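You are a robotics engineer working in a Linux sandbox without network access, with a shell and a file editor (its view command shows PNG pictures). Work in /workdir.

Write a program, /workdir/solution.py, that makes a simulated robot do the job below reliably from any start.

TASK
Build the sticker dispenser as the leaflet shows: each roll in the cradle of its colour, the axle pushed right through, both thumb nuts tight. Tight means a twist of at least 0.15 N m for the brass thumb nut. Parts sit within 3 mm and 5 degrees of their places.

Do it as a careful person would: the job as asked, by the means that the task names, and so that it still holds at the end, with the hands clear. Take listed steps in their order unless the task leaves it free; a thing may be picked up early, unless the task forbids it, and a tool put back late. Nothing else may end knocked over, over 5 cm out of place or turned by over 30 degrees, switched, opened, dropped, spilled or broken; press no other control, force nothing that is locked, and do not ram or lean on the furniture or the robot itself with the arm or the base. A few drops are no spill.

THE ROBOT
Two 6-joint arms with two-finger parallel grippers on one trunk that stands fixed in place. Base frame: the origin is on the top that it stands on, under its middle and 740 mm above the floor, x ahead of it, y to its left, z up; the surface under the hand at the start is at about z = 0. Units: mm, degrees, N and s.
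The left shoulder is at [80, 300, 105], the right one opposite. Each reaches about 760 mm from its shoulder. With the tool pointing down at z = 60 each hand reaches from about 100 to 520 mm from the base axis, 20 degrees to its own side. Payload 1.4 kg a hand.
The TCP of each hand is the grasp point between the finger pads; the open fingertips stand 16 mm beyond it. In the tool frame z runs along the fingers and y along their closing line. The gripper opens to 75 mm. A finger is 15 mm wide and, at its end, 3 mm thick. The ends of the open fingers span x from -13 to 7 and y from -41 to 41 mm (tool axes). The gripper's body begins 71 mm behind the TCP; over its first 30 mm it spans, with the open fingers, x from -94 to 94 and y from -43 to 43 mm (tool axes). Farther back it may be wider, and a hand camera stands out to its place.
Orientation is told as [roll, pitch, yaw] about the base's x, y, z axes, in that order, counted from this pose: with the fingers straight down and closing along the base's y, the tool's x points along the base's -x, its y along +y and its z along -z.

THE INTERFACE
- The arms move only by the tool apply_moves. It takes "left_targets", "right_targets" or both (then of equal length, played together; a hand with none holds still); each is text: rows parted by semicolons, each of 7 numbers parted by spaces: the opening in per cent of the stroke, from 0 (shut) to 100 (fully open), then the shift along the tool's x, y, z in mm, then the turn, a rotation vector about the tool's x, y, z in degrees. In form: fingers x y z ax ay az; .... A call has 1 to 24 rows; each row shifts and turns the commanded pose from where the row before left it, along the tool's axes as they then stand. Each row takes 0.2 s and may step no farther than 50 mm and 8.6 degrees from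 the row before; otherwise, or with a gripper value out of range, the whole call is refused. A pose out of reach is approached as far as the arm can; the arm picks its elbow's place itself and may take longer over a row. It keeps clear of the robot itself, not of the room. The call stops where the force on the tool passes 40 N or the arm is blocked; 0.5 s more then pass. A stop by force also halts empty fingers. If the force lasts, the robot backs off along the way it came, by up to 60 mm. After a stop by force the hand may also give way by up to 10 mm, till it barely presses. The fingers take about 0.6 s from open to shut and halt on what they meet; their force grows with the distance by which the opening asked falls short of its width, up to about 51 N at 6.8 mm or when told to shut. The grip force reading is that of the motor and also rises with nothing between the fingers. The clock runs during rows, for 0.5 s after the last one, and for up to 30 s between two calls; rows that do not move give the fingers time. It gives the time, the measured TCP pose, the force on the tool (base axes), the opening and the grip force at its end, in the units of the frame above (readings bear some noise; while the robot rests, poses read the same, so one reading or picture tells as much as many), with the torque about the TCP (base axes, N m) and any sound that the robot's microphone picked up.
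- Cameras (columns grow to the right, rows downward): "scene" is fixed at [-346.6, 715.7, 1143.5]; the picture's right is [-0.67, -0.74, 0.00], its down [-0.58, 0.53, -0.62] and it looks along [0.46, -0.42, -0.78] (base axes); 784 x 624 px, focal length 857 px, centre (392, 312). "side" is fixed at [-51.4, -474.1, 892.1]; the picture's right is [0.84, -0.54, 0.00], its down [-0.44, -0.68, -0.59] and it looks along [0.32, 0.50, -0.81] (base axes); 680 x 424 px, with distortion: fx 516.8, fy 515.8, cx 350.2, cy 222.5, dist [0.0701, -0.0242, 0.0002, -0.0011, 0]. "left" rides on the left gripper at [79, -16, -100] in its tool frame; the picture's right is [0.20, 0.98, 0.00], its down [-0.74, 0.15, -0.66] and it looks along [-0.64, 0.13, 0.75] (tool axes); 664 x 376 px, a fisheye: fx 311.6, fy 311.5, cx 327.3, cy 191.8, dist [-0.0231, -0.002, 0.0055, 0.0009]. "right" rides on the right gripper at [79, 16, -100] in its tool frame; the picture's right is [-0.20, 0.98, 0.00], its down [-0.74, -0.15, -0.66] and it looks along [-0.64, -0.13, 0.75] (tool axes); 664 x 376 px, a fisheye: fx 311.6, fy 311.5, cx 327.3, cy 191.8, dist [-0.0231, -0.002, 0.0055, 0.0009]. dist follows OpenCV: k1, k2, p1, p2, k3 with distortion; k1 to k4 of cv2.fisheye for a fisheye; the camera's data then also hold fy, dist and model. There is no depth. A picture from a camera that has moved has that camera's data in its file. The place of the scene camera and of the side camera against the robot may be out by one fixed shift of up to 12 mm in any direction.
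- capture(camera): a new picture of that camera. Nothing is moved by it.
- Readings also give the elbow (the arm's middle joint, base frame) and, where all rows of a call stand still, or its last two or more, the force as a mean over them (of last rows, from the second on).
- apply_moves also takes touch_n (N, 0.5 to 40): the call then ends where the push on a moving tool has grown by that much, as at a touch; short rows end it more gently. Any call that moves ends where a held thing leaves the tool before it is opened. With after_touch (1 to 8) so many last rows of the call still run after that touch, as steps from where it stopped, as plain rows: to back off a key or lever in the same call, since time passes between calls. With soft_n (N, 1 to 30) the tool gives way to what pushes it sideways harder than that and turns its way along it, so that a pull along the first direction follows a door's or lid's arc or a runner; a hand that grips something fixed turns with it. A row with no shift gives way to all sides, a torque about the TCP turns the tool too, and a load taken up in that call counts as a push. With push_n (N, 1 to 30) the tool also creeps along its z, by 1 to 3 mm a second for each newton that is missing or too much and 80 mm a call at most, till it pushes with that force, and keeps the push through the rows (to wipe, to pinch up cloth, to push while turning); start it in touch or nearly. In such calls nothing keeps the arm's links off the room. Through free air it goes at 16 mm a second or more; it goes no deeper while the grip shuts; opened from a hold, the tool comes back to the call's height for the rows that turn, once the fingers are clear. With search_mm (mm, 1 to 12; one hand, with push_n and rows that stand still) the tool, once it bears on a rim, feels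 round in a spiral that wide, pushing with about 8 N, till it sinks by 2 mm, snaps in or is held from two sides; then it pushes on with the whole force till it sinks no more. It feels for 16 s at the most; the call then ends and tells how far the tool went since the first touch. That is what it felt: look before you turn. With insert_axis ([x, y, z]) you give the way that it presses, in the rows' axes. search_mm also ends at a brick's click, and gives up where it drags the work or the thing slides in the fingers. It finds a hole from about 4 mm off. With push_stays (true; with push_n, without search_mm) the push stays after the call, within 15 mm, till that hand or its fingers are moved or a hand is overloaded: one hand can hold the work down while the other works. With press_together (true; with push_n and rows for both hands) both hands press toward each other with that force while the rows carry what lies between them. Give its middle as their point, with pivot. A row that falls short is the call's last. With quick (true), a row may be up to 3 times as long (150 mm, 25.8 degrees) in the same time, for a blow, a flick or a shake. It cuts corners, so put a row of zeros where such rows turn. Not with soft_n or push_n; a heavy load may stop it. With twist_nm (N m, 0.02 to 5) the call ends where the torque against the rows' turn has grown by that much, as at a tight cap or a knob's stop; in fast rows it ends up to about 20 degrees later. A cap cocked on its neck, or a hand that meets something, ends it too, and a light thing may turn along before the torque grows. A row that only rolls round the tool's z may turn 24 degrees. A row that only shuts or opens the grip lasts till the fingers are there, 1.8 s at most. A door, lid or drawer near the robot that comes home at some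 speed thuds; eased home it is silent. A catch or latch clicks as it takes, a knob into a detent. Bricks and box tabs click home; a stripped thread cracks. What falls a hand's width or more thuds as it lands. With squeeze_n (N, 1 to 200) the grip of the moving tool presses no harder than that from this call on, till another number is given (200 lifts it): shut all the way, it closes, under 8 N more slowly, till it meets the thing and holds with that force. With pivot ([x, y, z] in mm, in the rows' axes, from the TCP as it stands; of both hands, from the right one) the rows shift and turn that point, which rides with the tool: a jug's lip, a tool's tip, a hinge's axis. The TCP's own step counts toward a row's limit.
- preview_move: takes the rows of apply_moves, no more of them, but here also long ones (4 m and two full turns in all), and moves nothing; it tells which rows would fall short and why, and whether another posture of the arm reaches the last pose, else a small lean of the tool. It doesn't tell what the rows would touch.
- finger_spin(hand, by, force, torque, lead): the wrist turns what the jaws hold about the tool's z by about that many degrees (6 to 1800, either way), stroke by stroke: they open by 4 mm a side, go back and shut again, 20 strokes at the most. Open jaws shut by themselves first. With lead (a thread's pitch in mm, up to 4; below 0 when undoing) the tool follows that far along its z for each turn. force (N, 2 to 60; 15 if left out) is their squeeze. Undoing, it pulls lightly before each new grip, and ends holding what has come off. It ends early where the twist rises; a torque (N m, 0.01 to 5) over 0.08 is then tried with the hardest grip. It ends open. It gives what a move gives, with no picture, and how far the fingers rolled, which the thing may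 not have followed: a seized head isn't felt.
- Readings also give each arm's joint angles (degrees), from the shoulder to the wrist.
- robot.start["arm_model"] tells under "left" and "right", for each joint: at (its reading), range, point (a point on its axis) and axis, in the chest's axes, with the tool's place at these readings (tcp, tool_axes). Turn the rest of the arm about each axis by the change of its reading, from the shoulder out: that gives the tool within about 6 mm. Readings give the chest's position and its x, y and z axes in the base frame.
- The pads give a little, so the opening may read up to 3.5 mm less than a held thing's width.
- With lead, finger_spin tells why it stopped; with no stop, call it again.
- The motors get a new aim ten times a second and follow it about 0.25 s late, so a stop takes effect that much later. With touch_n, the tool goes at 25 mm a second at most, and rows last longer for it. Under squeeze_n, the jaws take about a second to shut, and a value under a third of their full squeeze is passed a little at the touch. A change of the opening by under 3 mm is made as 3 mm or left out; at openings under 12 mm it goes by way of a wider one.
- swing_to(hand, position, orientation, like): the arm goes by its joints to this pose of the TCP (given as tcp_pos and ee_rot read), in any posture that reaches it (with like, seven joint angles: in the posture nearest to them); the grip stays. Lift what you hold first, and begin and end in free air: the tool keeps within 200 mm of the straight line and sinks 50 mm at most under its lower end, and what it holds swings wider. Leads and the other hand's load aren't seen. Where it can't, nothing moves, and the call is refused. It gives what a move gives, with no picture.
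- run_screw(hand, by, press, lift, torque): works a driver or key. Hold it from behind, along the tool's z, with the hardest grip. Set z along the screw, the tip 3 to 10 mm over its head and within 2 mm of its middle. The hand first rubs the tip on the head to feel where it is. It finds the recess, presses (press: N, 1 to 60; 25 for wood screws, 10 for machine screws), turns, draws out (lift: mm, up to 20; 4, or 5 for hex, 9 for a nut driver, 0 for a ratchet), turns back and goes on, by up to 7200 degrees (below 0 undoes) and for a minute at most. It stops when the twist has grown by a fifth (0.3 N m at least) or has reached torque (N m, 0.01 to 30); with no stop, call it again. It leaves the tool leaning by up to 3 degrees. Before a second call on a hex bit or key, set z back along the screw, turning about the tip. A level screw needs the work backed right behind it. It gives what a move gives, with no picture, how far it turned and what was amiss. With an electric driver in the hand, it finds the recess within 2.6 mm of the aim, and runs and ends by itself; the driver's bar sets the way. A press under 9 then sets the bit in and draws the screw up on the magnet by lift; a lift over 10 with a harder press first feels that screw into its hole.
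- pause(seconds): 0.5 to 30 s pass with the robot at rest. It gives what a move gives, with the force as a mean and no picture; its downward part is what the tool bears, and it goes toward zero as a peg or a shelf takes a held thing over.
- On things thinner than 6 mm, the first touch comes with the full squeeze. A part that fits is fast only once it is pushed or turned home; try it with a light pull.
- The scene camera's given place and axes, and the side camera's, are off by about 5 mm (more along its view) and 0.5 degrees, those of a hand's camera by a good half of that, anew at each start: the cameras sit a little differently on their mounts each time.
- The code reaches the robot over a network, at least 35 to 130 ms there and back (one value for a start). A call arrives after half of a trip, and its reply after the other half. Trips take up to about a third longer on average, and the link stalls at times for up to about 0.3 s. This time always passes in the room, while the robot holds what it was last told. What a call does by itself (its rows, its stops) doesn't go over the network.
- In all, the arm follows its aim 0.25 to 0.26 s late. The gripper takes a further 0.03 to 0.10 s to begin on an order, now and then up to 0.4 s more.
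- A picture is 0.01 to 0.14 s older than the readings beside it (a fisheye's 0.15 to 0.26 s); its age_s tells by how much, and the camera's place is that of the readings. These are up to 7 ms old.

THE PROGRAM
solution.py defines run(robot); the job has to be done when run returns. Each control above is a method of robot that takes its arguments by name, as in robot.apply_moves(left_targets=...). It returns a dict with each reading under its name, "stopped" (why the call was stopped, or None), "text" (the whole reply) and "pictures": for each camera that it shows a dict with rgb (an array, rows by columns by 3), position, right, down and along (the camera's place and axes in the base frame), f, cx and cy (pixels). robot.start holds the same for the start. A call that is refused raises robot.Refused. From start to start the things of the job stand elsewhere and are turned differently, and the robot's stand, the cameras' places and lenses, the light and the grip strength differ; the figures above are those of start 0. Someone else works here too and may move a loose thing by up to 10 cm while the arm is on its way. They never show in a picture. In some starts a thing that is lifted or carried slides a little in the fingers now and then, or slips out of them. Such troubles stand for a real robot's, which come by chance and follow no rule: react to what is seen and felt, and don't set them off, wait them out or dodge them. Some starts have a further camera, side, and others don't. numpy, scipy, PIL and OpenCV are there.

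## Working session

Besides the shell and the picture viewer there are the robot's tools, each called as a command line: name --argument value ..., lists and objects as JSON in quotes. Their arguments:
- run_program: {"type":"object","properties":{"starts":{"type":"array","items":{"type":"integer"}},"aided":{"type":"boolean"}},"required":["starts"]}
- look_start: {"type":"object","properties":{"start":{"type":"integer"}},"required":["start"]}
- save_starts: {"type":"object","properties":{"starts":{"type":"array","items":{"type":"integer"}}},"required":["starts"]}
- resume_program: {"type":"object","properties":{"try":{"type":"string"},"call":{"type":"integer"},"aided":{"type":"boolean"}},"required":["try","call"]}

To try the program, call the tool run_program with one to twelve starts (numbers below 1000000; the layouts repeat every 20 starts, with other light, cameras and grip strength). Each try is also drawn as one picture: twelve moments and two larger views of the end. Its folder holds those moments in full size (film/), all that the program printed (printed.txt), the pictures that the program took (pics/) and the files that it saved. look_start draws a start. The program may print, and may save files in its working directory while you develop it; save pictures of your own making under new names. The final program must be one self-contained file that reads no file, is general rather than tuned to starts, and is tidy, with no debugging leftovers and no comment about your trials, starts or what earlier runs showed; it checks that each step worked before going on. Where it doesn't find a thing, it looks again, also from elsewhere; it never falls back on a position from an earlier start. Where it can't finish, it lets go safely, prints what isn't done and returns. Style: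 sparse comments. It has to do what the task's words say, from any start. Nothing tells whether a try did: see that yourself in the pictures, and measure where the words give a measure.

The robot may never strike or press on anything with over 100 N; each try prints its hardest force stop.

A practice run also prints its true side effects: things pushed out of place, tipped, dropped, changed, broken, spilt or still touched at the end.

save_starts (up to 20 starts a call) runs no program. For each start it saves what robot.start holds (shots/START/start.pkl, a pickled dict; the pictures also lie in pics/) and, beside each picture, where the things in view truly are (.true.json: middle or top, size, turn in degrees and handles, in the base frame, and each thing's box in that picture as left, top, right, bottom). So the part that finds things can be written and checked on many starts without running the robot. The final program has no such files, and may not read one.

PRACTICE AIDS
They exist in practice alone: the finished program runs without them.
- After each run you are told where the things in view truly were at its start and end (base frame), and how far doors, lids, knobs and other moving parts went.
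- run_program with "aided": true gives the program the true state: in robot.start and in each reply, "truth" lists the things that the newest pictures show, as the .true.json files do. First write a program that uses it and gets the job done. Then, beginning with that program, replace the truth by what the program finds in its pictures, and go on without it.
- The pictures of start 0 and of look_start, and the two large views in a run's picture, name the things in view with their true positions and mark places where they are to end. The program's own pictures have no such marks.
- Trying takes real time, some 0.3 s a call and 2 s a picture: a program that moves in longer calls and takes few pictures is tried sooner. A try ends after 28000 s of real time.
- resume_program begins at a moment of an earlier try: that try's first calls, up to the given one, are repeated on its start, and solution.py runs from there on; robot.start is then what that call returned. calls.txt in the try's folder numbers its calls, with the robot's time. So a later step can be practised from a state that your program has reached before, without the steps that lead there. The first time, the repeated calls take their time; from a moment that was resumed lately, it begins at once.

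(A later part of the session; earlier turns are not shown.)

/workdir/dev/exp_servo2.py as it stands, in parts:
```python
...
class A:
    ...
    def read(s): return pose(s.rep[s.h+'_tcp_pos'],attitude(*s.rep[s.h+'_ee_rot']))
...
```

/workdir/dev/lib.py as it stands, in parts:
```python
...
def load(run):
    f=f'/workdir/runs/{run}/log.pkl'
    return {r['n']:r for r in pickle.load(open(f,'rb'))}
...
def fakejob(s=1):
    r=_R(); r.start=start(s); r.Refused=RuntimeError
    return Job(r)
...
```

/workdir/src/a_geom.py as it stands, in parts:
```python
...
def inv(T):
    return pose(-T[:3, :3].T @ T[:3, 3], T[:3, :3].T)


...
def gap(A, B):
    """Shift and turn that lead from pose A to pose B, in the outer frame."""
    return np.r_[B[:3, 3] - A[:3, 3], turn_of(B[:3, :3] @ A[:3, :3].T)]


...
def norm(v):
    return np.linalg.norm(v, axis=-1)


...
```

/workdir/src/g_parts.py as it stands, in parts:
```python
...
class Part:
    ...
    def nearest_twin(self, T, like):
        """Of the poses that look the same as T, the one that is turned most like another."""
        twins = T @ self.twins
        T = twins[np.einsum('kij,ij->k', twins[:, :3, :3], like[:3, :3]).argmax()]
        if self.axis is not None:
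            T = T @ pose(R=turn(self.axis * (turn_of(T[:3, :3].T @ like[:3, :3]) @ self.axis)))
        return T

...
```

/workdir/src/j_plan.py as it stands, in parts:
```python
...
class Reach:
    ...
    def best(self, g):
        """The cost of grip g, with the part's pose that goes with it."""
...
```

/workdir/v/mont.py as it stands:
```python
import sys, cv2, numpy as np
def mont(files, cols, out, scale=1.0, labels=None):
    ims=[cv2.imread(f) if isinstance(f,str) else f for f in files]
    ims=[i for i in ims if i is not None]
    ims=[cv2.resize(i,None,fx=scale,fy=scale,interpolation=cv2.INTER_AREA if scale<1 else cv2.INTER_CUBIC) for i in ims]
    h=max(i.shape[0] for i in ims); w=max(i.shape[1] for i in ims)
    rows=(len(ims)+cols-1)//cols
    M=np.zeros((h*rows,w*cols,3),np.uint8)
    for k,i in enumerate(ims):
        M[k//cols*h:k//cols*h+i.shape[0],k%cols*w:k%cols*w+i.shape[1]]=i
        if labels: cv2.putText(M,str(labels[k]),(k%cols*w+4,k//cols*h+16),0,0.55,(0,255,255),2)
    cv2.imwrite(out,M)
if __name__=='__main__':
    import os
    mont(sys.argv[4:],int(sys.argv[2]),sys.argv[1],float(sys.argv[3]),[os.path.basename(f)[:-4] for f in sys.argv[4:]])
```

```bash
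cd /workdir && cat > dev/t_held3.py <<'E'
exec(open('/workdir/dev/lib.py').read())
D=sum((pickle.load(open(f,'rb')) for f in sorted(glob.glob('/workdir/v/held_*.pkl'))),[])
print(len(D))
j=fakejob()
def ev(c): 
    T,s,n=c; return n-0.35*n/max(s,1e-3)
for d in D:
    p=[p for p in j.parts if p.name==d['name']][0]
    def g(T): return gap(inv(d['tool'])@d['T'],inv(d['tool'])@p.nearest_twin(T,d['T']))
    stay=d['c'][0]; best=max(d['c'][1:],key=ev)
    old=g(d['old'])
    if norm(old[:3])>2.5 or norm(g(best[0])[:3]-g(stay[0])[:3])>2.5 and ev(best)>ev(stay):
        print(d['run'][9:],d['n'],d['name'][:8],d['nv'],'old',old[[0,2,4]].round(0),f'stay {stay[1]:.2f}/{stay[2]:.0f} e{ev(stay):.0f}',g(stay[0])[[0,2,4]].round(0),f'best {best[1]:.2f}/{best[2]:.0f} e{ev(best):.0f}',g(best[0])[[0,2,4]].round(0), 'z%.0f'%(d['T'][2,3]-p.goal[2,3]))
E
python dev/t_held3.py
```

```text
939
20 51 yellow r 1 old [3. 0. 0.] stay 0.28/26 e-7 [ 0.  1. -0.] best 0.89/83 e50 [3. 0. 0.] z58
20 63 blue rol 1 old [-1. -3.  0.] stay 0.21/19 e-13 [-0. -0.  0.] best 0.84/77 e45 [-1. -3.  0.] z58
20 73 orange r 1 old [-2. -1.  0.] stay 0.33/31 e-2 [-0. -2.  0.] best 0.92/83 e51 [-2. -1.  0.] z56
21 11 plate 1 1 old [ 3.  8. -0.] stay 0.31/32 e-4 [0. 1. 0.] best 0.43/48 e9 [ 3. 12.  5.] z25
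21 12 plate 1 1 old [0. 0. 0.] stay 0.40/44 e5 [0. 0. 0.] best 0.46/53 e13 [3. 3. 7.] z14
21 13 plate 1 1 old [ 9. 17.  4.] stay 0.21/23 e-16 [-0.  0. -0.] best 0.45/40 e9 [ 9. 17.  4.] z17
21 14 plate 1 1 old [ 6. 20. -6.] stay 0.27/35 e-11 [-1. -0. -0.] best 0.48/37 e10 [ 6. 20. -6.] z16
21 15 plate 1 1 old [3. 8. 2.] stay 0.33/49 e-2 [ 1. -0.  1.] best 0.56/58 e22 [3. 8. 2.] z15
21 16 plate 1 1 old [-5.  6. -1.] stay 0.49/36 e11 [0. 0. 0.] best 0.47/34 e9 [-5.  6. -1.] z-5
21 18 plate 1 1 old [ 4. 12.  0.] stay 0.07/9 e-38 [-0.  0. -0.] best 0.49/38 e11 [ 4. 12.  0.] z16
21 19 plate 1 1 old [3. 7. 3.] stay 0.37/43 e3 [ 1. -0.  1.] best 0.56/48 e18 [3. 7. 3.] z15
21 20 plate 1 1 old [ 2. 11.  3.] stay 0.13/14 e-24 [ 2. -0.  1.] best 0.54/38 e14 [-1. 19.  3.] z14
21 21 plate 1 1 old [ 5. 10.  3.] stay 0.37/40 e2 [0. 0. 0.] best 0.57/39 e15 [ 3. 15.  3.] z14
21 22 plate 1 1 old [-2.  1. -0.] stay 0.58/38 e15 [0. 0. 0.] best 0.50/34 e10 [-2.  1. -0.] z-4
21 23 plate 1 1 old [-3.  1. -0.] stay 0.54/37 e13 [-0.  0. -0.] best 0.50/35 e10 [-3.  2. -3.] z-5
22 53 yellow r 1 old [-2. -2.  0.] stay 0.24/22 e-10 [-0. -1.  0.] best 0.80/71 e40 [-2. -2.  0.] z58
22 69 red roll 1 old [-2. -1.  0.] stay 0.29/26 e-6 [-0. -1.  0.] best 0.84/76 e44 [-2. -1.  0.] z58
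22 81 yellow r 1 old [-1. -2.  0.] stay 0.21/19 e-13 [-0. -0.  0.] best 0.95/88 e55 [-1. -2.  0.] z57
22 87 green ro 1 old [-1. -2.  0.] stay 0.21/19 e-13 [-0.  0.  0.] best 0.87/80 e48 [-1. -2.  0.] z58
22 104 axle 1 old [ 2. -4.  1.] stay 0.84/70 e41 [ 2. -2.  1.] best 0.83/70 e40 [ 2. -4.  1.] z12
22 108 axle 2 old [-1.  4. -1.] stay 0.44/145 e29 [-0.  1.  0.] best 0.61/200 e86 [-1.  4. -1.] z-1
22 124 axle 1 old [-1.  2. -0.] stay 0.57/9 e3 [ 0.  1. -0.] best 0.53/9 e3 [-1.  2. -0.] z1
22 128 axle 1 old [0. 0. 0.] stay 0.01/0 e-1 [-0. -0.  0.] best 0.00/0 e0 [ 2.  4. -0.] z-1
23 50 purple r 1 old [0. 0. 0.] stay 0.10/9 e-22 [-0. -0.  0.] best 0.38/31 e2 [-3.  2.  6.] z57
23 52 purple r 2 old [0. 0. 0.] stay 0.18/28 e-27 [-0. -0.  0.] best 0.33/52 e-3 [ 1. -0.  6.] z57
23 54 purple r 2 old [0. 0. 0.] stay 0.16/26 e-30 [-0. -0.  0.] best 0.39/63 e7 [2. 1. 0.] z45
23 56 purple r 2 old [ 2. -0.  6.] stay 0.24/23 e-10 [-0. -0.  0.] best 0.48/44 e12 [ 2. -0.  6.] z3
23 72 green ro 1 old [0. 0. 0.] stay 0.14/12 e-19 [ 0. -0. -0.] best 0.31/22 e-3 [-6. 14. 21.] z58
23 74 green ro 2 old [0. 0. 0.] stay 0.18/26 e-24 [-0.  0.  0.] best 0.26/38 e-13 [ 5.  2. -1.] z58
23 76 green ro 2 old [0. 0. 0.] stay 0.19/27 e-23 [0. 1. 1.] best 0.27/39 e-11 [6. 3. 0.] z46
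23 78 green ro 2 old [0. 0. 0.] stay 0.15/21 e-27 [-0.  0. -0.] best 0.24/35 e-15 [-7.  7.  6.] z45
23 80 green ro 2 old [0. 0. 0.] stay 0.17/12 e-13 [ 0.  0. -0.] best 0.31/9 e-1 [-5. 13. 21.] z2
23 82 green ro 2 old [0. 0. 0.] stay 0.25/18 e-7 [ 0. -0.  0.] best 0.35/9 e0 [-5. 13. 21.] z1
23 84 green ro 2 old [0. 0. 0.] stay 0.19/16 e-14 [ 0.  0. -0.] best 0.42/35 e6 [-8. 10.  3.] z10
23 86 green ro 2 old [0. 0. 0.] stay 0.22/15 e-9 [ 0.  0. -0.] best 0.37/14 e1 [-8.  7.  0.] z2
23 88 green ro 2 old [0. 0. 0.] stay 0.20/13 e-10 [-0. -0.  0.] best 0.33/9 e-1 [-5. 13. 21.] z1
23 90 green ro 2 old [0. 0. 0.] stay 0.23/18 e-10 [0. 0. 0.] best 0.36/28 e1 [-9.  6.  4.] z7
23 92 green ro 2 old [0. 0. 0.] stay 0.23/16 e-8 [-0. -0.  0.] best 0.34/9 e-0 [-5. 13. 21.] z1
23 94 green ro 2 old [0. 0. 0.] stay 0.22/15 e-9 [-0. -0.  0.] best 0.32/9 e-1 [-5. 13. 21.] z1
23 96 green ro 2 old [-7.  8.  6.] stay 0.23/19 e-9 [-0. -0.  1.] best 0.47/35 e9 [-7.  8.  6.] z9
23 98 green ro 2 old [0. 0. 0.] stay 0.32/32 e-3 [-0. -1. -0.] best 0.37/31 e1 [-4.  6. 12.] z9
23 100 green ro 2 old [0. 0. 0.] stay 0.31/31 e-4 [-0. -1. -1.] best 0.34/32 e-1 [-3.  0. -1.] z9
23 102 green ro 2 old [0. 0. 0.] stay 0.30/30 e-5 [ 0. -0. -0.] best 0.32/31 e-3 [-4.  2. -0.] z10
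23 104 green ro 2 old [-5.  2.  7.] stay 0.36/30 e1 [-0. -1. -1.] best 0.43/28 e5 [-5.  2.  7.] z3
23 106 green ro 2 old [0. 0. 0.] stay 0.18/14 e-13 [ 0. -0. -0.] best 0.30/16 e-2 [4. 4. 7.] z4
23 108 green ro 2 old [0. 0. 0.] stay 0.18/29 e-27 [ 0. -0. -0.] best 0.25/39 e-16 [6. 3. 7.] z45
23 110 green ro 2 old [0. 0. 0.] stay 0.19/27 e-24 [-0.  0. -0.] best 0.22/32 e-20 [-0. -3.  5.] z38
23 112 green ro 1 old [0. 0. 0.] stay 0.19/14 e-12 [-0.  0.  0.] best 0.24/18 e-9 [ 4. -4. -6.] z47
23 113 green ro 1 old [0. 0. 0.] stay 0.25/18 e-8 [-0. -0.  0.] best 0.32/23 e-2 [1. 6. 3.] z39
23 115 green ro 2 old [0. 0. 0.] stay 0.16/25 e-31 [-0. -0.  0.] best 0.21/30 e-19 [ 14.  -7. -21.] z39
23 117 green ro 2 old [0. 0. 0.] stay 0.14/21 e-34 [-0. -0.  0.] best 0.24/34 e-16 [ 13.  -6. -21.] z26
23 119 green ro 2 old [ 16.  -6. -12.] stay 0.24/28 e-12 [-0.  0.  0.] best 0.51/34 e10 [ 16.  -6. -12.] z-19
23 130 green ro 1 old [0. 0. 0.] stay 0.14/12 e-20 [-0. -0.  0.] best 0.39/33 e3 [-5.  4.  6.] z57
23 132 green ro 2 old [-3. -2.  5.] stay 0.17/25 e-27 [-0. -0.  0.] best 0.51/75 e23 [-3. -2.  5.] z57
23 134 green ro 2 old [-0.  0.  0.] stay 0.43/62 e12 [-0.  0.  0.] best 0.53/76 e26 [ 2.  0. -0.] z45
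23 136 green ro 2 old [-0.  0.  0.] stay 0.47/68 e17 [-0.  0.  0.] best 0.48/69 e19 [ 3.  1. -0.] z45
23 138 green ro 2 old [-5.  1.  8.] stay 0.43/30 e5 [ 0. -0. -0.] best 0.43/30 e6 [-5.  1.  8.] z2
23 140 green ro 2 old [-4.  4.  6.] stay 0.34/30 e-1 [ 0.  0. -0.] best 0.47/24 e6 [-4.  4.  6.] z5
23 142 green ro 1 old [0. 0. 0.] stay 0.18/13 e-13 [ 0. -0. -0.] best 0.24/17 e-8 [-6. -1. -3.] z46
23 143 green ro 1 old [0. 0. 0.] stay 0.23/17 e-9 [-0. -0. -0.] best 0.30/21 e-3 [ 5. -1.  9.] z40
23 145 green ro 2 old [  9.  -5. -13.] stay 0.21/32 e-23 [-0.  0.  0.] best 0.48/69 e19 [  9.  -5. -13.] z38
23 160 blue rol 1 old [0. 0. 0.] stay 0.14/13 e-18 [0. 0. 0.] best 0.33/26 e-2 [-8.  6.  3.] z58
23 162 blue rol 2 old [0. 0. 0.] stay 0.21/29 e-20 [0. 0. 0.] best 0.35/47 e-0 [ 3. -1.  0.] z58
23 168 blue rol 2 old [0. 0. 0.] stay 0.16/19 e-22 [ 0.  0. -0.] best 0.30/31 e-5 [-4.  9. 39.] z34
23 172 blue rol 2 old [-4.  2.  9.] stay 0.33/17 e-1 [ 0.  0. -0.] best 0.50/16 e5 [-13.   8. -39.] z-2
23 176 blue rol 2 old [0. 0. 0.] stay 0.18/26 e-24 [ 0. -0.  0.] best 0.30/41 e-7 [ 3. -3.  5.] z45
23 182 blue rol 2 old [0. 0. 0.] stay 0.29/24 e-5 [-0.  0. -0.] best 0.34/21 e-1 [-4.  7. 12.] z8
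23 188 red roll 1 old [0. 0. 0.] stay 0.18/16 e-16 [-0.  0.  0.] best 0.31/25 e-3 [-10.   8.   6.] z60
23 194 red roll 2 old [0. 0. 0.] stay 0.12/15 e-27 [-0.  0.  0.] best 0.24/27 e-13 [-8. 17. 32.] z35
23 198 red roll 2 old [-12.  13. -33.] stay 0.14/9 e-13 [-0.  0.  0.] best 0.63/13 e6 [-12.  13. -33.] z1
24 23 plate 4 1 old [-1.  4.  0.] stay 0.83/82 e48 [0. 1. 0.] best 0.91/92 e56 [-1.  4.  0.] z30
24 55 yellow r 1 old [-0. -5. -0.] stay 0.17/16 e-16 [-0. -1.  0.] best 0.93/86 e54 [-0. -5. -0.] z58
24 67 yellow r 2 old [5. 6. 0.] stay 0.65/35 e16 [-0. -0. -0.] best 0.36/10 e0 [5. 6. 0.] z3
24 69 yellow r 2 old [4. 2. 5.] stay 0.31/12 e-1 [-0. -0.  1.] best 0.61/19 e8 [4. 2. 5.] z-3
24 71 yellow r 2 old [11. 26. -6.] stay 0.23/15 e-8 [ 0. -0.  0.] best 0.43/18 e3 [ 9. 12.  5.] z8
24 73 yellow r 2 old [0. 0. 0.] stay 0.21/25 e-16 [ 0. -1.  0.] best 0.30/21 e-3 [ 8. 10. -6.] z7
24 75 yellow r 2 old [0. 0. 0.] stay 0.16/18 e-21 [-0. -1. -0.] best 0.32/28 e-2 [ 8.  3. -6.] z3
24 77 yellow r 2 old [0. 0. 0.] stay 0.19/21 e-18 [ 1. -1.  1.] best 0.31/18 e-2 [  8.  13. -10.] z3
24 79 yellow r 2 old [0. 0. 0.] stay 0.19/22 e-18 [ 0. -0. -0.] best 0.29/21 e-5 [ 8. 10. -6.] z8
24 81 yellow r 2 old [0. 0. 0.] stay 0.22/23 e-14 [ 1. -0.  0.] best 0.32/27 e-3 [ 7.  4. -6.] z3
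24 83 yellow r 2 old [0. 0. 0.] stay 0.21/22 e-15 [ 0.  0. -0.] best 0.36/24 e0 [ 8.  5. -2.] z3
24 85 yellow r 1 old [0. 0. 0.] stay 0.05/5 e-30 [ 0. -0.  1.] best 0.25/19 e-8 [-32.   7. -34.] z47
24 86 yellow r 1 old [0. 0. 0.] stay 0.10/10 e-25 [-0.  0. -0.] best 0.24/18 e-9 [-32.   7. -33.] z59
24 88 yellow r 2 old [0. 0. 0.] stay 0.17/26 e-26 [ 0. -0. -0.] best 0.27/45 e-13 [10. 15. -3.] z59
24 90 yellow r 2 old [0. 0. 0.] stay 0.13/19 e-33 [ 0. -0.  0.] best 0.34/48 e-1 [ 8. 22.  1.] z46
24 92 yellow r 2 old [0. 0. 0.] stay 0.15/14 e-19 [ 0. -0.  0.] best 0.23/11 e-6 [ 7. 19. -6.] z3
24 94 yellow r 2 old [0. 0. 0.] stay 0.16/15 e-18 [ 0. -0.  1.] best 0.24/11 e-5 [ -5.  24. -24.] z3
24 96 yellow r 2 old [0. 0. 0.] stay 0.14/15 e-22 [ 0.  1. -0.] best 0.23/11 e-6 [ 7. 22. -6.] z9
24 98 yellow r 2 old [0. 0. 0.] stay 0.16/15 e-17 [ 0. -0.  1.] best 0.21/9 e-6 [ -5.  24. -24.] z3
24 100 yellow r 2 old [0. 0. 0.] stay 0.12/11 e-22 [0. 0. 0.] best 0.28/14 e-3 [ 7. 17. -6.] z3
24 102 yellow r 2 old [0. 0. 0.] stay 0.19/19 e-17 [ 0. -1.  0.] best 0.31/18 e-3 [ -4.  23. -21.] z8
24 104 yellow r 2 old [0. 0. 0.] stay 0.11/10 e-22 [-0.  0. -0.] best 0.26/13 e-4 [ 7. 17. -6.] z3
24 106 yellow r 2 old [0. 0. 0.] stay 0.11/10 e-23 [-0. -0.  0.] best 0.29/13 e-3 [10. 18.  2.] z3
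24 108 yellow r 2 old [0. 0. 0.] stay 0.17/18 e-19 [ 1. -0.  0.] best 0.29/18 e-4 [ -3.  24. -21.] z9
24 110 yellow r 2 old [0. 0. 0.] stay 0.19/17 e-15 [0. 0. 0.] best 0.24/10 e-5 [ -5.  24. -24.] z3
24 112 yellow r 2 old [0. 0. 0.] stay 0.10/9 e-23 [ 0. -1.  1.] best 0.29/14 e-3 [ 7. 17. -6.] z3
24 114 yellow r 2 old [0. 0. 0.] stay 0.18/18 e-18 [ 0. -1.  0.] best 0.28/16 e-4 [ -4.  24. -21.] z9
24 116 yellow r 2 old [0. 0. 0.] stay 0.09/9 e-24 [-0.  0. -0.] best 0.27/16 e-5 [ -4.  16. -21.] z3
24 118 yellow r 2 old [0. 0. 0.] stay 0.10/9 e-23 [ 0. -0.  1.] best 0.32/21 e-2 [ -1.  14. -24.] z3
24 120 yellow r 1 old [0. 0. 0.] stay 0.10/10 e-25 [0. 0. 0.] best 0.33/16 e-1 [ -8.  29. -30.] z47
24 121 yellow r 1 old [0. 0. 0.] stay 0.06/6 e-29 [ 0. -0.  0.] best 0.37/21 e1 [-14.  32. -36.] z57
24 123 yellow r 2 old [0. 0. 0.] stay 0.07/10 e-41 [-0. -0.  0.] best 0.29/32 e-6 [ -9.  20. -30.] z57
24 125 yellow r 2 old [0. 0. 0.] stay 0.09/13 e-38 [ 0. -0.  0.] best 0.30/44 e-7 [ 0. 20.  3.] z44
24 127 yellow r 2 old [0. 0. 0.] stay 0.12/12 e-22 [-0. -0.  0.] best 0.25/19 e-8 [6. 9. 0.] z3
24 129 yellow r 2 old [0. 0. 0.] stay 0.12/12 e-22 [-0. -0.  0.] best 0.16/8 e-10 [ 4. 14. -9.] z3
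24 131 yellow r 2 old [0. 0. 0.] stay 0.22/25 e-14 [ 0. -1.  0.] best 0.27/19 e-6 [  4.  17. -13.] z10
24 133 yellow r 2 old [0. 0. 0.] stay 0.11/10 e-23 [ 0. -0.  0.] best 0.18/8 e-8 [ 6. 20. -7.] z3
24 135 yellow r 2 old [0. 0. 0.] stay 0.13/12 e-21 [ 0.  0. -0.] best 0.29/21 e-4 [-1. 15. -9.] z3
24 137 yellow r 2 old [0. 0. 0.] stay 0.16/17 e-20 [ 0.  0. -0.] best 0.18/9 e-8 [ 7. 21. -3.] z9
24 139 yellow r 2 old [0. 0. 0.] stay 0.11/10 e-24 [ 0. -0.  0.] best 0.20/10 e-7 [ -2.  23. -18.] z3
24 141 yellow r 2 old [0. 0. 0.] stay 0.12/12 e-22 [ 0. -0.  0.] best 0.20/10 e-7 [ -2.  23. -18.] z3
24 143 yellow r 2 old [0. 0. 0.] stay 0.19/21 e-17 [-0. -0.  0.] best 0.21/11 e-8 [ 6. 22. -6.] z9
24 145 yellow r 2 old [0. 0. 0.] stay 0.15/15 e-19 [ 0. -1.  1.] best 0.27/20 e-6 [  1.  11. -10.] z3
24 147 yellow r 2 old [0. 0. 0.] stay 0.15/14 e-19 [ 0. -0.  1.] best 0.26/10 e-4 [ -1.  24. -15.] z3
24 149 yellow r 2 old [0. 0. 0.] stay 0.15/16 e-20 [ 0. -0.  0.] best 0.20/10 e-7 [ 8. 20. -0.] z8
24 151 yellow r 2 old [0. 0. 0.] stay 0.16/15 e-18 [ 0. -1.  1.] best 0.29/20 e-4 [-1. 15. -9.] z3
24 153 yellow r 2 old [0. 0. 0.] stay 0.11/10 e-23 [-0. -0.  0.] best 0.24/11 e-5 [ -2.  23. -18.] z3
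24 155 yellow r 1 old [0. 0. 0.] stay 0.04/4 e-31 [ 0. -0.  1.] best 0.20/11 e-8 [-14.  23. -37.] z48
24 156 yellow r 1 old [0. 0. 0.] stay 0.09/9 e-26 [-0. -0.  0.] best 0.35/22 e-0 [ -7.  17. -30.] z58
24 158 yellow r 2 old [0. 0. 0.] stay 0.11/16 e-35 [-0. -0. -0.] best 0.25/28 e-11 [ -9.  20. -31.] z58
24 160 yellow r 2 old [0. 0. 0.] stay 0.12/17 e-34 [-0.  0. -0.] best 0.22/25 e-14 [-30.   6. -32.] z45
24 162 yellow r 2 old [0. 0. 0.] stay 0.17/16 e-17 [ 0. -1.  1.] best 0.27/13 e-4 [ -4.  23. -21.] z3
24 164 yellow r 2 old [0. 0. 0.] stay 0.15/14 e-19 [ 1. -1.  1.] best 0.16/8 e-9 [ 6. 19. -6.] z3
24 166 yellow r 2 old [0. 0. 0.] stay 0.13/14 e-22 [-0. -0.  0.] best 0.23/11 e-6 [ 8. 22. -0.] z8
24 168 yellow r 2 old [0. 0. 0.] stay 0.14/13 e-19 [ 0. -0.  1.] best 0.21/10 e-6 [  2.  13. -12.] z3
24 170 yellow r 2 old [0. 0. 0.] stay 0.15/13 e-19 [ 1. -1.  1.] best 0.24/13 e-6 [11. 16.  6.] z3
24 172 yellow r 2 old [0. 0. 0.] stay 0.13/13 e-22 [-0.  0.  0.] best 0.32/18 e-1 [ 8. 22. -0.] z9
24 174 yellow r 2 old [0. 0. 0.] stay 0.15/13 e-19 [ 0. -0.  1.] best 0.21/7 e-5 [ -2.  29. -15.] z3
24 176 yellow r 2 old [0. 0. 0.] stay 0.13/12 e-21 [ 0. -0.  1.] best 0.18/8 e-8 [  2.  13. -12.] z3
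24 178 yellow r 2 old [0. 0. 0.] stay 0.14/14 e-21 [-0. -0. -0.] best 0.32/18 e-2 [ 7. 23. -2.] z9
24 180 yellow r 2 old [0. 0. 0.] stay 0.14/13 e-19 [ 1. -0.  0.] best 0.30/20 e-3 [ -1.  14. -18.] z3
24 182 yellow r 2 old [0. 0. 0.] stay 0.13/12 e-20 [ 0. -0.  1.] best 0.23/7 e-4 [ -3.  29. -15.] z3
24 184 yellow r 2 old [0. 0. 0.] stay 0.16/16 e-19 [-0. -0. -0.] best 0.30/20 e-3 [ -0.  22. -21.] z10
24 186 yellow r 2 old [0. 0. 0.] stay 0.13/11 e-20 [ 0. -0.  0.] best 0.28/17 e-4 [  0.  13. -15.] z3
24 188 yellow r 2 old [0. 0. 0.] stay 0.11/10 e-22 [ 0. -0.  0.] best 0.21/10 e-7 [ -6.  25. -26.] z3
24 190 yellow r 1 old [0. 0. 0.] stay 0.09/9 e-26 [ 0.  1. -0.] best 0.20/15 e-12 [-32.   7. -33.] z47
24 191 yellow r 1 old [0. 0. 0.] stay 0.09/9 e-26 [ 0. -0.  1.] best 0.37/21 e1 [-13.  29. -36.] z58
24 193 yellow r 2 old [0. 0. 0.] stay 0.09/13 e-40 [-0.  0. -1.] best 0.28/44 e-11 [ 2. 28. -9.] z58
24 195 yellow r 2 old [0. 0. 0.] stay 0.13/20 e-32 [ 0.  0. -0.] best 0.21/24 e-15 [-31.   6. -33.] z44
24 197 yellow r 2 old [0. 0. 0.] stay 0.14/13 e-19 [0. 0. 0.] best 0.24/11 e-5 [ 4. 14. -8.] z3
24 199 yellow r 2 old [0. 0. 0.] stay 0.14/13 e-19 [ 0. -0.  0.] best 0.20/8 e-6 [ 7. 20. -6.] z3
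24 201 yellow r 2 old [0. 0. 0.] stay 0.20/21 e-16 [-0. -0. -0.] best 0.26/13 e-5 [ 6. 21. -3.] z9
24 203 yellow r 2 old [0. 0. 0.] stay 0.13/12 e-20 [0. 0. 0.] best 0.19/7 e-6 [ 6. 19. -6.] z3
24 205 yellow r 2 old [0. 0. 0.] stay 0.14/13 e-20 [0. 0. 0.] best 0.21/10 e-7 [ -4.  24. -21.] z3
24 207 yellow r 2 old [0. 0. 0.] stay 0.14/14 e-23 [-1.  0. -1.] best 0.22/10 e-6 [ 7. 22. -3.] z9
24 209 yellow r 2 old [0. 0. 0.] stay 0.13/12 e-20 [-0. -0. -0.] best 0.29/17 e-3 [ -2.  14. -18.] z3
24 211 yellow r 2 old [0. 0. 0.] stay 0.15/14 e-19 [ 0. -0.  0.] best 0.18/8 e-8 [10. 18.  0.] z3
24 213 yellow r 2 old [0. 0. 0.] stay 0.13/13 e-22 [-0.  0. -1.] best 0.23/10 e-6 [ 5. 22. -9.] z7
24 215 yellow r 2 old [0. 0. 0.] stay 0.11/11 e-22 [-0. -0.  0.] best 0.17/6 e-7 [ 6. 19. -6.] z3
24 217 yellow r 2 old [0. 0. 0.] stay 0.15/14 e-18 [ 0. -0.  1.] best 0.20/14 e-10 [ 1. 13. -9.] z3
24 219 yellow r 2 old [0. 0. 0.] stay 0.18/19 e-18 [-0.  0. -0.] best 0.17/8 e-9 [ 6. 20. -6.] z9
24 221 yellow r 2 old [0. 0. 0.] stay 0.11/11 e-23 [ 0. -1.  1.] best 0.24/11 e-5 [ -3.  23. -18.] z3
24 223 yellow r 2 old [0. 0. 0.] stay 0.14/14 e-20 [ 1. -1.  1.] best 0.28/13 e-3 [ -2.  23. -14.] z3
24 225 yellow r 1 old [0. 0. 0.] stay 0.07/7 e-28 [0. 0. 0.] best 0.22/17 e-10 [-32.   7. -33.] z46
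24 226 yellow r 1 old [0. 0. 0.] stay 0.09/9 e-26 [ 0. -0.  0.] best 0.38/21 e2 [-14.  31. -36.] z58
24 228 yellow r 2 old [0. 0. 0.] stay 0.07/11 e-41 [-0.  0. -0.] best 0.25/28 e-11 [ -9.  20. -31.] z58
24 230 yellow r 2 old [0. 0. 0.] stay 0.15/22 e-29 [ 0.  1. -0.] best 0.29/42 e-8 [-0. 21.  3.] z44
24 232 yellow r 2 old [0. 0. 0.] stay 0.12/10 e-21 [-0.  0. -0.] best 0.21/10 e-7 [ 4. 14. -8.] z3
24 234 yellow r 2 old [0. 0. 0.] stay 0.13/12 e-20 [ 0. -1.  0.] best 0.23/10 e-5 [ -3.  25. -18.] z3
24 236 yellow r 2 old [0. 0. 0.] stay 0.17/17 e-18 [-1.  0. -0.] best 0.33/17 e-1 [ 7. 22. -0.] z8
24 238 yellow r 2 old [0. 0. 0.] stay 0.13/12 e-20 [ 0. -0.  0.] best 0.14/5 e-7 [ -4.  29. -18.] z3
24 240 yellow r 2 old [0. 0. 0.] stay 0.15/14 e-18 [ 0. -1.  0.] best 0.23/10 e-5 [ -3.  25. -18.] z3
24 242 yellow r 2 old [0. 0. 0.] stay 0.18/18 e-17 [-0. -0. -0.] best 0.32/19 e-2 [ 6. 23. -6.] z9
24 244 yellow r 2 old [0. 0. 0.] stay 0.12/11 e-21 [ 0. -1.  1.] best 0.20/9 e-6 [ -3.  25. -18.] z3
24 246 yellow r 2 old [0. 0. 0.] stay 0.17/16 e-17 [-0. -1.  0.] best 0.20/10 e-8 [ 3. 15. -9.] z3
24 248 yellow r 2 old [0. 0. 0.] stay 0.17/17 e-19 [-0.  0. -0.] best 0.29/15 e-3 [ 5. 23. -6.] z9
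24 250 yellow r 2 old [0. 0. 0.] stay 0.12/11 e-21 [-0. -0.  0.] best 0.22/12 e-7 [ 3. 15. -9.] z3
24 252 yellow r 2 old [0. 0. 0.] stay 0.17/15 e-17 [ 0. -1.  1.] best 0.27/13 e-4 [  3.  15. -11.] z3
24 254 yellow r 2 old [0. 0. 0.] stay 0.15/16 e-21 [-1. -0. -1.] best 0.32/17 e-1 [ 6. 24. -3.] z10
24 256 yellow r 2 old [0. 0. 0.] stay 0.16/14 e-17 [-0.  0. -0.] best 0.31/19 e-2 [ -2.  14. -18.] z3
24 258 yellow r 2 old [0. 0. 0.] stay 0.15/13 e-19 [-0. -0.  0.] best 0.18/6 e-6 [ -4.  29. -18.] z3
24 260 yellow r 1 old [0. 0. 0.] stay 0.09/9 e-26 [ 0.  0. -1.] best 0.34/18 e-0 [-11.  15. -32.] z48
24 261 yellow r 1 old [0. 0. 0.] stay 0.07/7 e-28 [ 0.  0. -0.] best 0.36/20 e1 [-12.  29. -36.] z57
24 263 yellow r 2 old [0. 0. 0.] stay 0.09/13 e-39 [ 0.  0. -0.] best 0.27/29 e-9 [ -9.  21. -31.] z57
24 265 yellow r 2 old [0. 0. 0.] stay 0.13/19 e-33 [-0. -1. -0.] best 0.22/32 e-19 [ 7. 21.  0.] z45
24 267 yellow r 2 old [0. 0. 0.] stay 0.16/15 e-19 [ 0. -0.  0.] best 0.15/7 e-9 [ 7. 18. -5.] z3
24 269 yellow r 2 old [0. 0. 0.] stay 0.17/16 e-16 [1. 0. 0.] best 0.26/12 e-4 [ -3.  24. -18.] z3
24 271 yellow r 2 old [0. 0. 0.] stay 0.21/22 e-15 [-0.  0. -0.] best 0.34/19 e-0 [ 8. 21.  0.] z9
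24 273 yellow r 2 old [0. 0. 0.] stay 0.15/14 e-19 [ 0. -0.  0.] best 0.16/8 e-9 [ 7. 18. -6.] z3
24 275 yellow r 2 old [0. 0. 0.] stay 0.17/16 e-18 [ 0. -0.  1.] best 0.23/11 e-5 [ -3.  24. -18.] z3
24 277 yellow r 2 old [0. 0. 0.] stay 0.18/20 e-18 [-1. -0. -0.] best 0.30/16 e-3 [ 7. 20.  0.] z8
24 279 yellow r 2 old [0. 0. 0.] stay 0.12/12 e-22 [-0. -0.  0.] best 0.30/20 e-3 [  0.  13. -12.] z3
24 281 yellow r 2 old [0. 0. 0.] stay 0.13/13 e-20 [0. 0. 0.] best 0.18/8 e-8 [ -3.  24. -18.] z3
24 283 yellow r 2 old [0. 0. 0.] stay 0.15/15 e-22 [-0.  1. -1.] best 0.20/10 e-7 [ 6. 22. -6.] z10
24 285 yellow r 2 old [0. 0. 0.] stay 0.13/12 e-20 [-0. -0.  0.] best 0.19/8 e-7 [ 5. 19. -6.] z3
24 287 yellow r 2 old [0. 0. 0.] stay 0.14/13 e-20 [0. 0. 0.] best 0.23/11 e-6 [ 5. 14. -6.] z3
24 289 yellow r 2 old [0. 0. 0.] stay 0.16/17 e-21 [ 0. -0.  0.] best 0.24/14 e-7 [ 8. 21. -3.] z10
24 291 yellow r 2 old [0. 0. 0.] stay 0.16/15 e-18 [ 0. -0.  1.] best 0.22/10 e-6 [ -3.  24. -18.] z3
24 293 yellow r 2 old [0. 0. 0.] stay 0.14/13 e-20 [ 1. -0.  1.] best 0.24/11 e-5 [ -2.  24. -18.] z3
24 295 yellow r 1 old [0. 0. 0.] stay 0.11/11 e-24 [0. 0. 0.] best 0.22/17 e-9 [-32.   7. -33.] z48
24 296 yellow r 1 old [0. 0. 0.] stay 0.07/7 e-28 [ 0.  0. -0.] best 0.34/19 e-1 [-15.  32. -36.] z57
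24 298 yellow r 2 old [0. 0. 0.] stay 0.06/9 e-43 [ 0. -1.  1.] best 0.24/26 e-13 [-31.   6. -33.] z57
24 300 yellow r 2 old [0. 0. 0.] stay 0.11/16 e-36 [ 0.  0. -1.] best 0.28/31 e-7 [-10.   9. -36.] z45
24 302 yellow r 2 old [0. 0. 0.] stay 0.16/15 e-17 [ 0.  1. -1.] best 0.11/4 e-10 [ 6. 19. -6.] z3
24 304 yellow r 2 old [0. 0. 0.] stay 0.15/14 e-18 [-0. -0. -0.] best 0.24/12 e-6 [  1.  15. -12.] z3
24 306 yellow r 2 old [0. 0. 0.] stay 0.15/15 e-20 [ 0. -1.  1.] best 0.34/18 e-0 [ 8. 24.  1.] z8
24 308 yellow r 2 old [0. 0. 0.] stay 0.16/14 e-18 [-0.  1. -1.] best 0.27/13 e-4 [  0.  15. -13.] z3
24 310 yellow r 2 old [0. 0. 0.] stay 0.14/13 e-20 [-0. -0. -0.] best 0.23/9 e-5 [ -3.  23. -15.] z3
24 312 yellow r 2 old [0. 0. 0.] stay 0.19/20 e-16 [-0. -1. -0.] best 0.34/19 e-1 [ 8. 23.  1.] z9
24 314 yellow r 2 old [0. 0. 0.] stay 0.16/15 e-17 [-0. -0.  0.] best 0.28/17 e-4 [  0.  13. -15.] z3
24 316 yellow r 2 old [0. 0. 0.] stay 0.17/15 e-16 [ 0.  0. -0.] best 0.31/18 e-3 [  2.  13. -17.] z3
24 318 yellow r 2 old [0. 0. 0.] stay 0.17/17 e-18 [-0.  0. -0.] best 0.36/21 e0 [ 8. 22.  0.] z8
24 320 yellow r 2 old [0. 0. 0.] stay 0.16/15 e-17 [ 0.  0. -0.] best 0.16/7 e-8 [ 5. 18. -6.] z3
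24 322 yellow r 2 old [0. 0. 0.] stay 0.12/11 e-21 [ 0. -0.  0.] best 0.19/9 e-8 [  2.  14. -12.] z3
24 324 yellow r 2 old [0. 0. 0.] stay 0.17/17 e-18 [-0.  0. -0.] best 0.34/20 e-0 [ 8. 23.  0.] z9
24 326 yellow r 2 old [0. 0. 0.] stay 0.13/12 e-20 [-0. -0.  0.] best 0.34/22 e-1 [ -2.  14. -18.] z3
24 328 yellow r 2 old [0. 0. 0.] stay 0.12/11 e-21 [ 0.  0. -0.] best 0.34/20 e-0 [ -0.  14. -15.] z3
25 58 purple r 1 old [4. 1. 2.] stay 0.18/16 e-16 [ 0.  0. -0.] best 0.79/72 e40 [4. 1. 2.] z55
25 66 yellow r 1 old [-2. -4. -0.] stay 0.12/11 e-21 [ 0. -0. -0.] best 0.85/76 e45 [-2. -4. -0.] z57
25 69 yellow r 1 old [-3. -1. 32.] stay 0.13/6 e-10 [ 0. -0. -1.] best 0.79/34 e19 [-6. -0. 27.] z4
25 91 blue rol 1 old [-1. -3. -0.] stay 0.27/24 e-7 [ 0.  0. -0.] best 0.85/75 e44 [-1. -3. -0.] z56
25 93 blue rol 1 old [ 5. -2. -6.] stay 0.67/26 e12 [ 0. -0. -0.] best 0.59/12 e5 [ 5. -2. -6.] z0
25 94 blue rol 1 old [ 4.  4. -3.] stay 0.39/17 e2 [-0.  0.  0.] best 0.59/27 e11 [ 0. -0.  9.] z3
25 95 blue rol 1 old [-9. -2. 10.] stay 0.20/18 e-13 [-0.  0. -0.] best 0.85/74 e44 [-9. -2. 10.] z47
25 124 purple r 1 old [  2.  -1. -19.] stay 0.34/17 e-1 [-0.  0.  0.] best 0.87/50 e30 [  2.  -1. -19.] z1
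26 46 purple r 1 old [-3. -2.  0.] stay 0.17/15 e-16 [0. 0. 0.] best 0.76/64 e35 [-3. -2.  0.] z59
26 72 orange r 1 old [ 1. -2.  0.] stay 0.83/78 e45 [ 1. -2.  0.] best 0.89/84 e51 [ 1. -2.  0.] z58
28 46 purple r 1 old [3. 1. 1.] stay 0.21/20 e-13 [-0. -0.  0.] best 0.84/80 e47 [3. 1. 1.] z56
28 51 yellow r 1 old [-1. -3.  0.] stay 0.16/15 e-18 [-0. -0.  0.] best 0.89/81 e49 [-1. -3.  0.] z57
28 56 green ro 1 old [-2.  2.  0.] stay 0.88/81 e49 [-1.  1. -0.] best 0.90/78 e48 [-2.  2.  0.] z57
28 85 orange r 1 old [ 1. -8. -3.] stay 0.15/14 e-18 [-0. -0. -0.] best 0.76/70 e38 [ 1. -8. -3.] z58
28 95 axle 1 old [-2. -4.  1.] stay 0.75/70 e37 [-1. -4.  1.] best 0.80/75 e42 [-2. -4.  1.] z14
32 19 plate 3 1 old [ 1.  4. -3.] stay 0.67/61 e29 [-0.  0.  1.] best 0.89/81 e49 [ 1.  4. -3.] z27
32 48 purple r 1 old [ 2. -2.  0.] stay 0.87/79 e47 [ 2. -2.  1.] best 0.85/77 e45 [ 2. -2.  0.] z54
32 53 yellow r 1 old [-1. -4. -0.] stay 0.20/18 e-14 [-0. -1. -0.] best 0.84/77 e45 [-1. -4. -0.] z58
32 110 axle 1 old [-2. -4.  1.] stay 0.79/73 e41 [-1. -5.  2.] best 0.82/75 e43 [-2. -4.  1.] z14
33 55 yellow r 1 old [-1. -3. -0.] stay 0.20/18 e-14 [ 0. -0. -0.] best 0.88/80 e49 [-1. -3. -0.] z57
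33 64 green ro 1 old [-2. -4.  1.] stay 0.15/13 e-18 [-0. -0. -0.] best 0.77/66 e36 [-2. -4.  1.] z59
33 72 blue rol 1 old [ 0. -5. -0.] stay 0.17/16 e-17 [-0. -0. -0.] best 0.88/82 e50 [ 0. -5. -0.] z57
33 86 red roll 1 old [-1. -2.  0.] stay 0.21/19 e-12 [-0. -0. -0.] best 0.73/63 e33 [-1. -2.  0.] z59
33 96 orange r 1 old [-4. -1. -1.] stay 0.13/12 e-20 [-0. -1.  0.] best 0.82/70 e40 [-4. -1. -1.] z57
33 103 yellow r 1 old [-0. -3. -0.] stay 0.28/26 e-6 [-0.  0.  0.] best 0.87/79 e47 [-0. -3. -0.] z57
33 120 axle 1 old [-2. -5.  2.] stay 0.75/75 e40 [-2. -5.  2.] best 0.77/78 e42 [-2. -5.  2.] z10
33 122 axle 2 old [ 2.  5. -3.] stay 0.42/127 e22 [ 0. -0. -0.] best 0.68/201 e97 [ 2.  5. -3.] z15
33 137 axle 1 old [-36. -55.  36.] stay 0.00/0 e0 [0. 0. 0.] best 0.45/31 e7 [-36. -55.  36.] z-1
33 145 axle 2 old [0. 0. 0.] stay 0.21/58 e-41 [ 0.  0. -0.] best 0.34/96 e-3 [ 2. 13. -6.] z21
33 184 axle 2 old [0. 0. 0.] stay 0.22/62 e-36 [ 0. -0.  0.] best 0.26/75 e-25 [ 5.  5. -4.] z-0
35 45 plate 1 1 old [-2.  2.  1.] stay 0.85/86 e50 [-1. -0. -1.] best 0.86/86 e51 [-2.  2.  1.] z26
36 51 purple r 1 old [-2. -2.  0.] stay 0.23/21 e-11 [-0. -0.  1.] best 0.77/67 e36 [-2. -2.  0.] z58
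36 105 red roll 1 old [-1. -3.  0.] stay 0.20/18 e-14 [-0. -0. -1.] best 0.82/75 e43 [-1. -3.  0.] z56
```

```bash
cd /workdir && grep -E "^EXP|STEP|halt" runs/018_start22/printed.txt | cut -c1-150 | sed -n '11,34p'
```

```text
EXP left z 50.0 turned 179 at [ 0.3  0.8 13.5] tq 0.15 F [2.9, -3.1, 1.5] w 19.6 [230.0, -230.0, 18.0] yaw -90.0 tilt 0 | [230.0, -230.0, 18.0] yaw -9
EXP left z 49.6 turned 179 at [ 0.7  0.8 13.8] tq 0.2 F [2.8, -4.0, 2.1] w 19.3 [230.0, -230.0, 18.0] yaw -90.0 tilt 0 | [230.0, -230.0, 18.0] yaw -90
  halt the left arm halted: stopped in row 3 (left hand): the torque grew by the amount asked; the commanded pose is now the measured one
EXP left z 49.1 turned 7 at [-0.2  0.  13.3] tq -0.19 F [2.7, 0.2, 0.9] w 19.6 [230.0, -230.0, 18.0] yaw -90.0 tilt 0 | [230.0, -230.0, 18.0] yaw -90.
  halt the left arm halted: stopped in row 3 (left hand): the torque grew by the amount asked; the commanded pose is now the measured one
EXP left z 48.9 turned 9 at [ 0.8  0.4 13.2] tq -0.23 F [3.1, -1.6, 1.2] w 19.6 [230.0, -230.0, 18.0] yaw -90.0 tilt 0 | [230.0, -230.0, 18.0] yaw -90
  halt the left arm halted: stopped in row 3 (left hand): the torque grew by the amount asked; the commanded pose is now the measured one
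EXP left z 49.2 turned 11 at [ 1.4  0.3 12.8] tq -0.15 F [3.1, -0.9, 1.0] w 19.6 [230.0, -230.0, 18.0] yaw -90.0 tilt 0 | [230.0, -230.0, 18.0] yaw -9
  STEP left z 49.1 turned 13 at [-0.9 -0.9 13.8] tq 0.33 F [1.0, -0.3, 0.1] w 19.3 [230.0, -230.0, 18.0] yaw -90.0 tilt 0 | [230.0, -230.0, 18.0] yaw 
  STEP left z 49.1 turned 26 at [-1.  -0.8 13.8] tq 0.62 F [-3.8, 3.0, -0.3] w 19.8 [230.0, -230.0, 18.0] yaw -90.0 tilt 0 | [230.0, -230.0, 18.0] yaw
  STEP left z 49.1 turned 42 at [-0.4 -0.4 13.7] tq 0.49 F [-2.4, 3.1, 0.3] w 20.7 [230.0, -230.0, 18.0] yaw -90.0 tilt 0 | [230.0, -230.0, 18.0] yaw 
  STEP left z 49.1 turned 59 at [ 0.5 -0.8 13.8] tq 0.13 F [-4.8, 3.9, -0.6] w 20.2 [230.0, -230.0, 18.0] yaw -90.0 tilt 0 | [230.0, -230.0, 18.0] yaw
  STEP left z 49.1 turned 71 at [ 1.7 -2.  13.7] tq 0.57 F [3.0, -0.1, 0.4] w 19.3 [230.0, -230.0, 18.0] yaw -90.0 tilt 0 | [230.0, -230.0, 18.0] yaw 
  STEP left z 49.1 turned 86 at [ 0.3 -1.1 13.9] tq 0.5 F [6.5, -3.1, 2.1] w 20.7 [230.0, -230.0, 18.0] yaw -90.0 tilt 0 | [230.0, -230.0, 18.0] yaw -
  STEP left z 48.9 turned 14 at [ 0.7 -0.2 12.3] tq 0.21 F [-3.4, 2.4, -0.3] w 20.5 [230.0, -230.0, 18.0] yaw -90.0 tilt 0 | [230.0, -230.0, 18.0] yaw
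  STEP left z 48.9 turned 27 at [ 2.7 -0.6 12.5] tq 0.43 F [-2.4, 2.8, 0.4] w 19.3 [230.0, -230.0, 18.0] yaw -90.0 tilt 0 | [230.0, -230.0, 18.0] yaw 
  STEP left z 48.9 turned 42 at [ 1.2 -0.9 12.5] tq 0.52 F [-3.0, 3.4, -0.2] w 20.7 [230.0, -230.0, 18.0] yaw -90.0 tilt 0 | [230.0, -230.0, 18.0] yaw
  STEP left z 48.9 turned 59 at [ 0.5 -1.  12.6] tq 0.18 F [-2.4, 3.6, 0.2] w 20.5 [230.0, -230.0, 18.0] yaw -90.0 tilt 0 | [230.0, -230.0, 18.0] yaw 
  STEP left z 48.9 turned 72 at [ 1.6 -2.4 12.7] tq 0.45 F [4.9, -2.9, 0.6] w 19.3 [230.0, -230.0, 18.0] yaw -90.0 tilt 0 | [230.0, -230.0, 18.0] yaw 
  STEP left z 48.9 turned 86 at [ 0.1 -1.7 12.8] tq 0.54 F [4.3, -1.3, 1.2] w 20.5 [230.0, -230.0, 18.0] yaw -90.0 tilt 0 | [230.0, -230.0, 18.0] yaw 
EXP right z 54.9 turned 179 at [ 0.7  0.5 18.5] tq 0.15 F [2.9, 2.7, 1.2] w 20.7 [268.0, -83.0, 54.0] yaw 150.0 tilt 0 | [268.0, -83.0, 54.0] yaw 150.
EXP right z 54.4 turned 179 at [ 0.6  0.4 17.5] tq 0.08 F [3.6, 2.6, 0.4] w 20.7 [268.0, -83.0, 54.0] yaw -29.0 tilt 0 | [268.0, -83.0, 54.0] yaw -29.
EXP right z 53.9 turned 179 at [ 0.3  0.3 16.9] tq 0.14 F [5.1, 2.8, 0.1] w 20.7 [268.0, -83.0, 53.0] yaw 152.0 tilt 0 | [268.0, -83.0, 53.0] yaw 152.
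EXP right z 53.5 turned 179 at [ 0.   1.4 16.5] tq 0.15 F [7.2, 3.7, 1.2] w 20.7 [268.0, -83.0, 53.0] yaw -27.0 tilt 0 | [268.0, -83.0, 53.0] yaw -27.
```

```bash
cd /workdir && grep -H -E "slipped out|has moved|not where it was|left the tool" runs/0{09,1[0-9]}_*/printed.txt | cut -c1-140 | sed 's/printed.txt//; s/runs.//' | sort | uniq -c | head -50
```

```text
      1 010_start4/:    REPLY stopped in row 5 (right hand): the held thing left the tool; the commanded pose is now the measured on
      1 010_start4/:the green roll slipped out; trying again
      1 014_start1/:    REPLY stopped (left hand): the held thing left the tool; the commanded pose is now the measured one ['stoppe
      1 014_start1/:    REPLY stopped in row 10 (left hand): the held thing left the tool; the commanded pose is now the measured on
      2 014_start1/:    REPLY stopped in row 19 (left hand): the held thing left the tool; the commanded pose is now the measured on
      1 014_start1/:    REPLY stopped in row 20 (left hand): the held thing left the tool; the commanded pose is now the measured on
      1 014_start1/:    REPLY stopped in row 22 (left hand): the held thing left the tool; the commanded pose is now the measured on
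      1 014_start1/:    REPLY stopped in row 24 (left hand): the held thing left the tool; the commanded pose is now the measured on
      1 014_start1/:Trying again: the left arm halted: stopped in row 10 (left hand): the held thing left the tool; the commanded po
      2 014_start1/:Trying again: the left arm halted: stopped in row 19 (left hand): the held thing left the tool; the commanded po
      1 014_start1/:Trying again: the left arm halted: stopped in row 20 (left hand): the held thing left the tool; the commanded po
      1 014_start1/:Trying again: the left arm halted: stopped in row 22 (left hand): the held thing left the tool; the commanded po
      1 014_start1/:Trying again: the left arm halted: stopped in row 24 (left hand): the held thing left the tool; the commanded po
      1 014_start15/:    REPLY stopped in row 15 (left hand): the held thing left the tool; the commanded pose is now the measured o
      1 014_start15/:    REPLY stopped in row 18 (left hand): the held thing left the tool; the commanded pose is now the measured o
      2 014_start15/:    REPLY stopped in row 24 (left hand): the held thing left the tool; the commanded pose is now the measured o
      1 014_start15/:    REPLY stopped in row 9 (left hand): the held thing left the tool; the commanded pose is now the measured on
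      1 014_start15/:Trying again: the left arm halted: stopped in row 15 (left hand): the held thing left the tool; the commanded p
      1 014_start15/:Trying again: the left arm halted: stopped in row 18 (left hand): the held thing left the tool; the commanded p
      2 014_start15/:Trying again: the left arm halted: stopped in row 24 (left hand): the held thing left the tool; the commanded p
      1 014_start15/:Trying again: the left arm halted: stopped in row 9 (left hand): the held thing left the tool; the commanded po
      1 015_start15/:    REPLY stopped in row 4 (left hand): the held thing left the tool; the commanded pose is now the measured on
      1 015_start15/:Trying again: the left arm halted: stopped in row 4 (left hand): the held thing left the tool; the commanded po
      1 015_start2/:    REPLY stopped in row 8 (right hand): the held thing left the tool; the commanded pose is now the measured on
      1 015_start2/:Trying again: the right arm halted: stopped in row 8 (right hand): the held thing left the tool; the commanded p
      7 016_start20/:Trying again: the axle is not where it was.
      2 016_start21/:Trying again: the plate 1 has moved.
      1 016_start21/:Trying again: the plate 1 is not where it was.
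      2 016_start22/:    REPLY stopped in row 13 (right hand): the held thing left the tool; the commanded pose is now the measured 
      1 016_start22/:    REPLY stopped in row 14 (right hand): the held thing left the tool; the commanded pose is now the measured 
      1 016_start22/:    REPLY stopped in row 6 (right hand): the held thing left the tool; the commanded pose is now the measured o
      1 016_start22/:    REPLY stopped in row 7 (right hand): the held thing left the tool; the commanded pose is now the measured o
      1 016_start22/:    REPLY stopped in row 9 (right hand): the held thing left the tool; the commanded pose is now the measured o
      2 016_start22/:Trying again: the right arm halted: stopped in row 13 (right hand): the held thing left the tool; the commanded
      1 016_start22/:Trying again: the right arm halted: stopped in row 14 (right hand): the held thing left the tool; the commanded
      1 016_start22/:Trying again: the right arm halted: stopped in row 6 (right hand): the held thing left the tool; the commanded 
      1 016_start22/:Trying again: the right arm halted: stopped in row 7 (right hand): the held thing left the tool; the commanded 
      1 016_start22/:Trying again: the right arm halted: stopped in row 9 (right hand): the held thing left the tool; the commanded 
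      1 016_start23/:Trying again: the green roll has moved.
      1 016_start26/:    REPLY stopped in row 13 (right hand): the held thing left the tool; the commanded pose is now the measured 
      1 016_start26/:    REPLY stopped in row 24 (right hand): the held thing left the tool; the commanded pose is now the measured 
      1 016_start26/:    REPLY stopped in row 6 (right hand): the held thing left the tool; the commanded pose is now the measured o
      1 016_start26/:Trying again: the right arm halted: stopped in row 13 (right hand): the held thing left the tool; the commanded
      1 016_start26/:Trying again: the right arm halted: stopped in row 24 (right hand): the held thing left the tool; the commanded
      1 016_start26/:Trying again: the right arm halted: stopped in row 6 (right hand): the held thing left the tool; the commanded 
      7 016_start35/:Trying again: the axle is not where it was.
      1 016_start36/:    REPLY stopped in row 3 (right hand): the held thing left the tool; the commanded pose is now the measured o
      1 016_start36/:Trying again: the orange roll slipped out.
```

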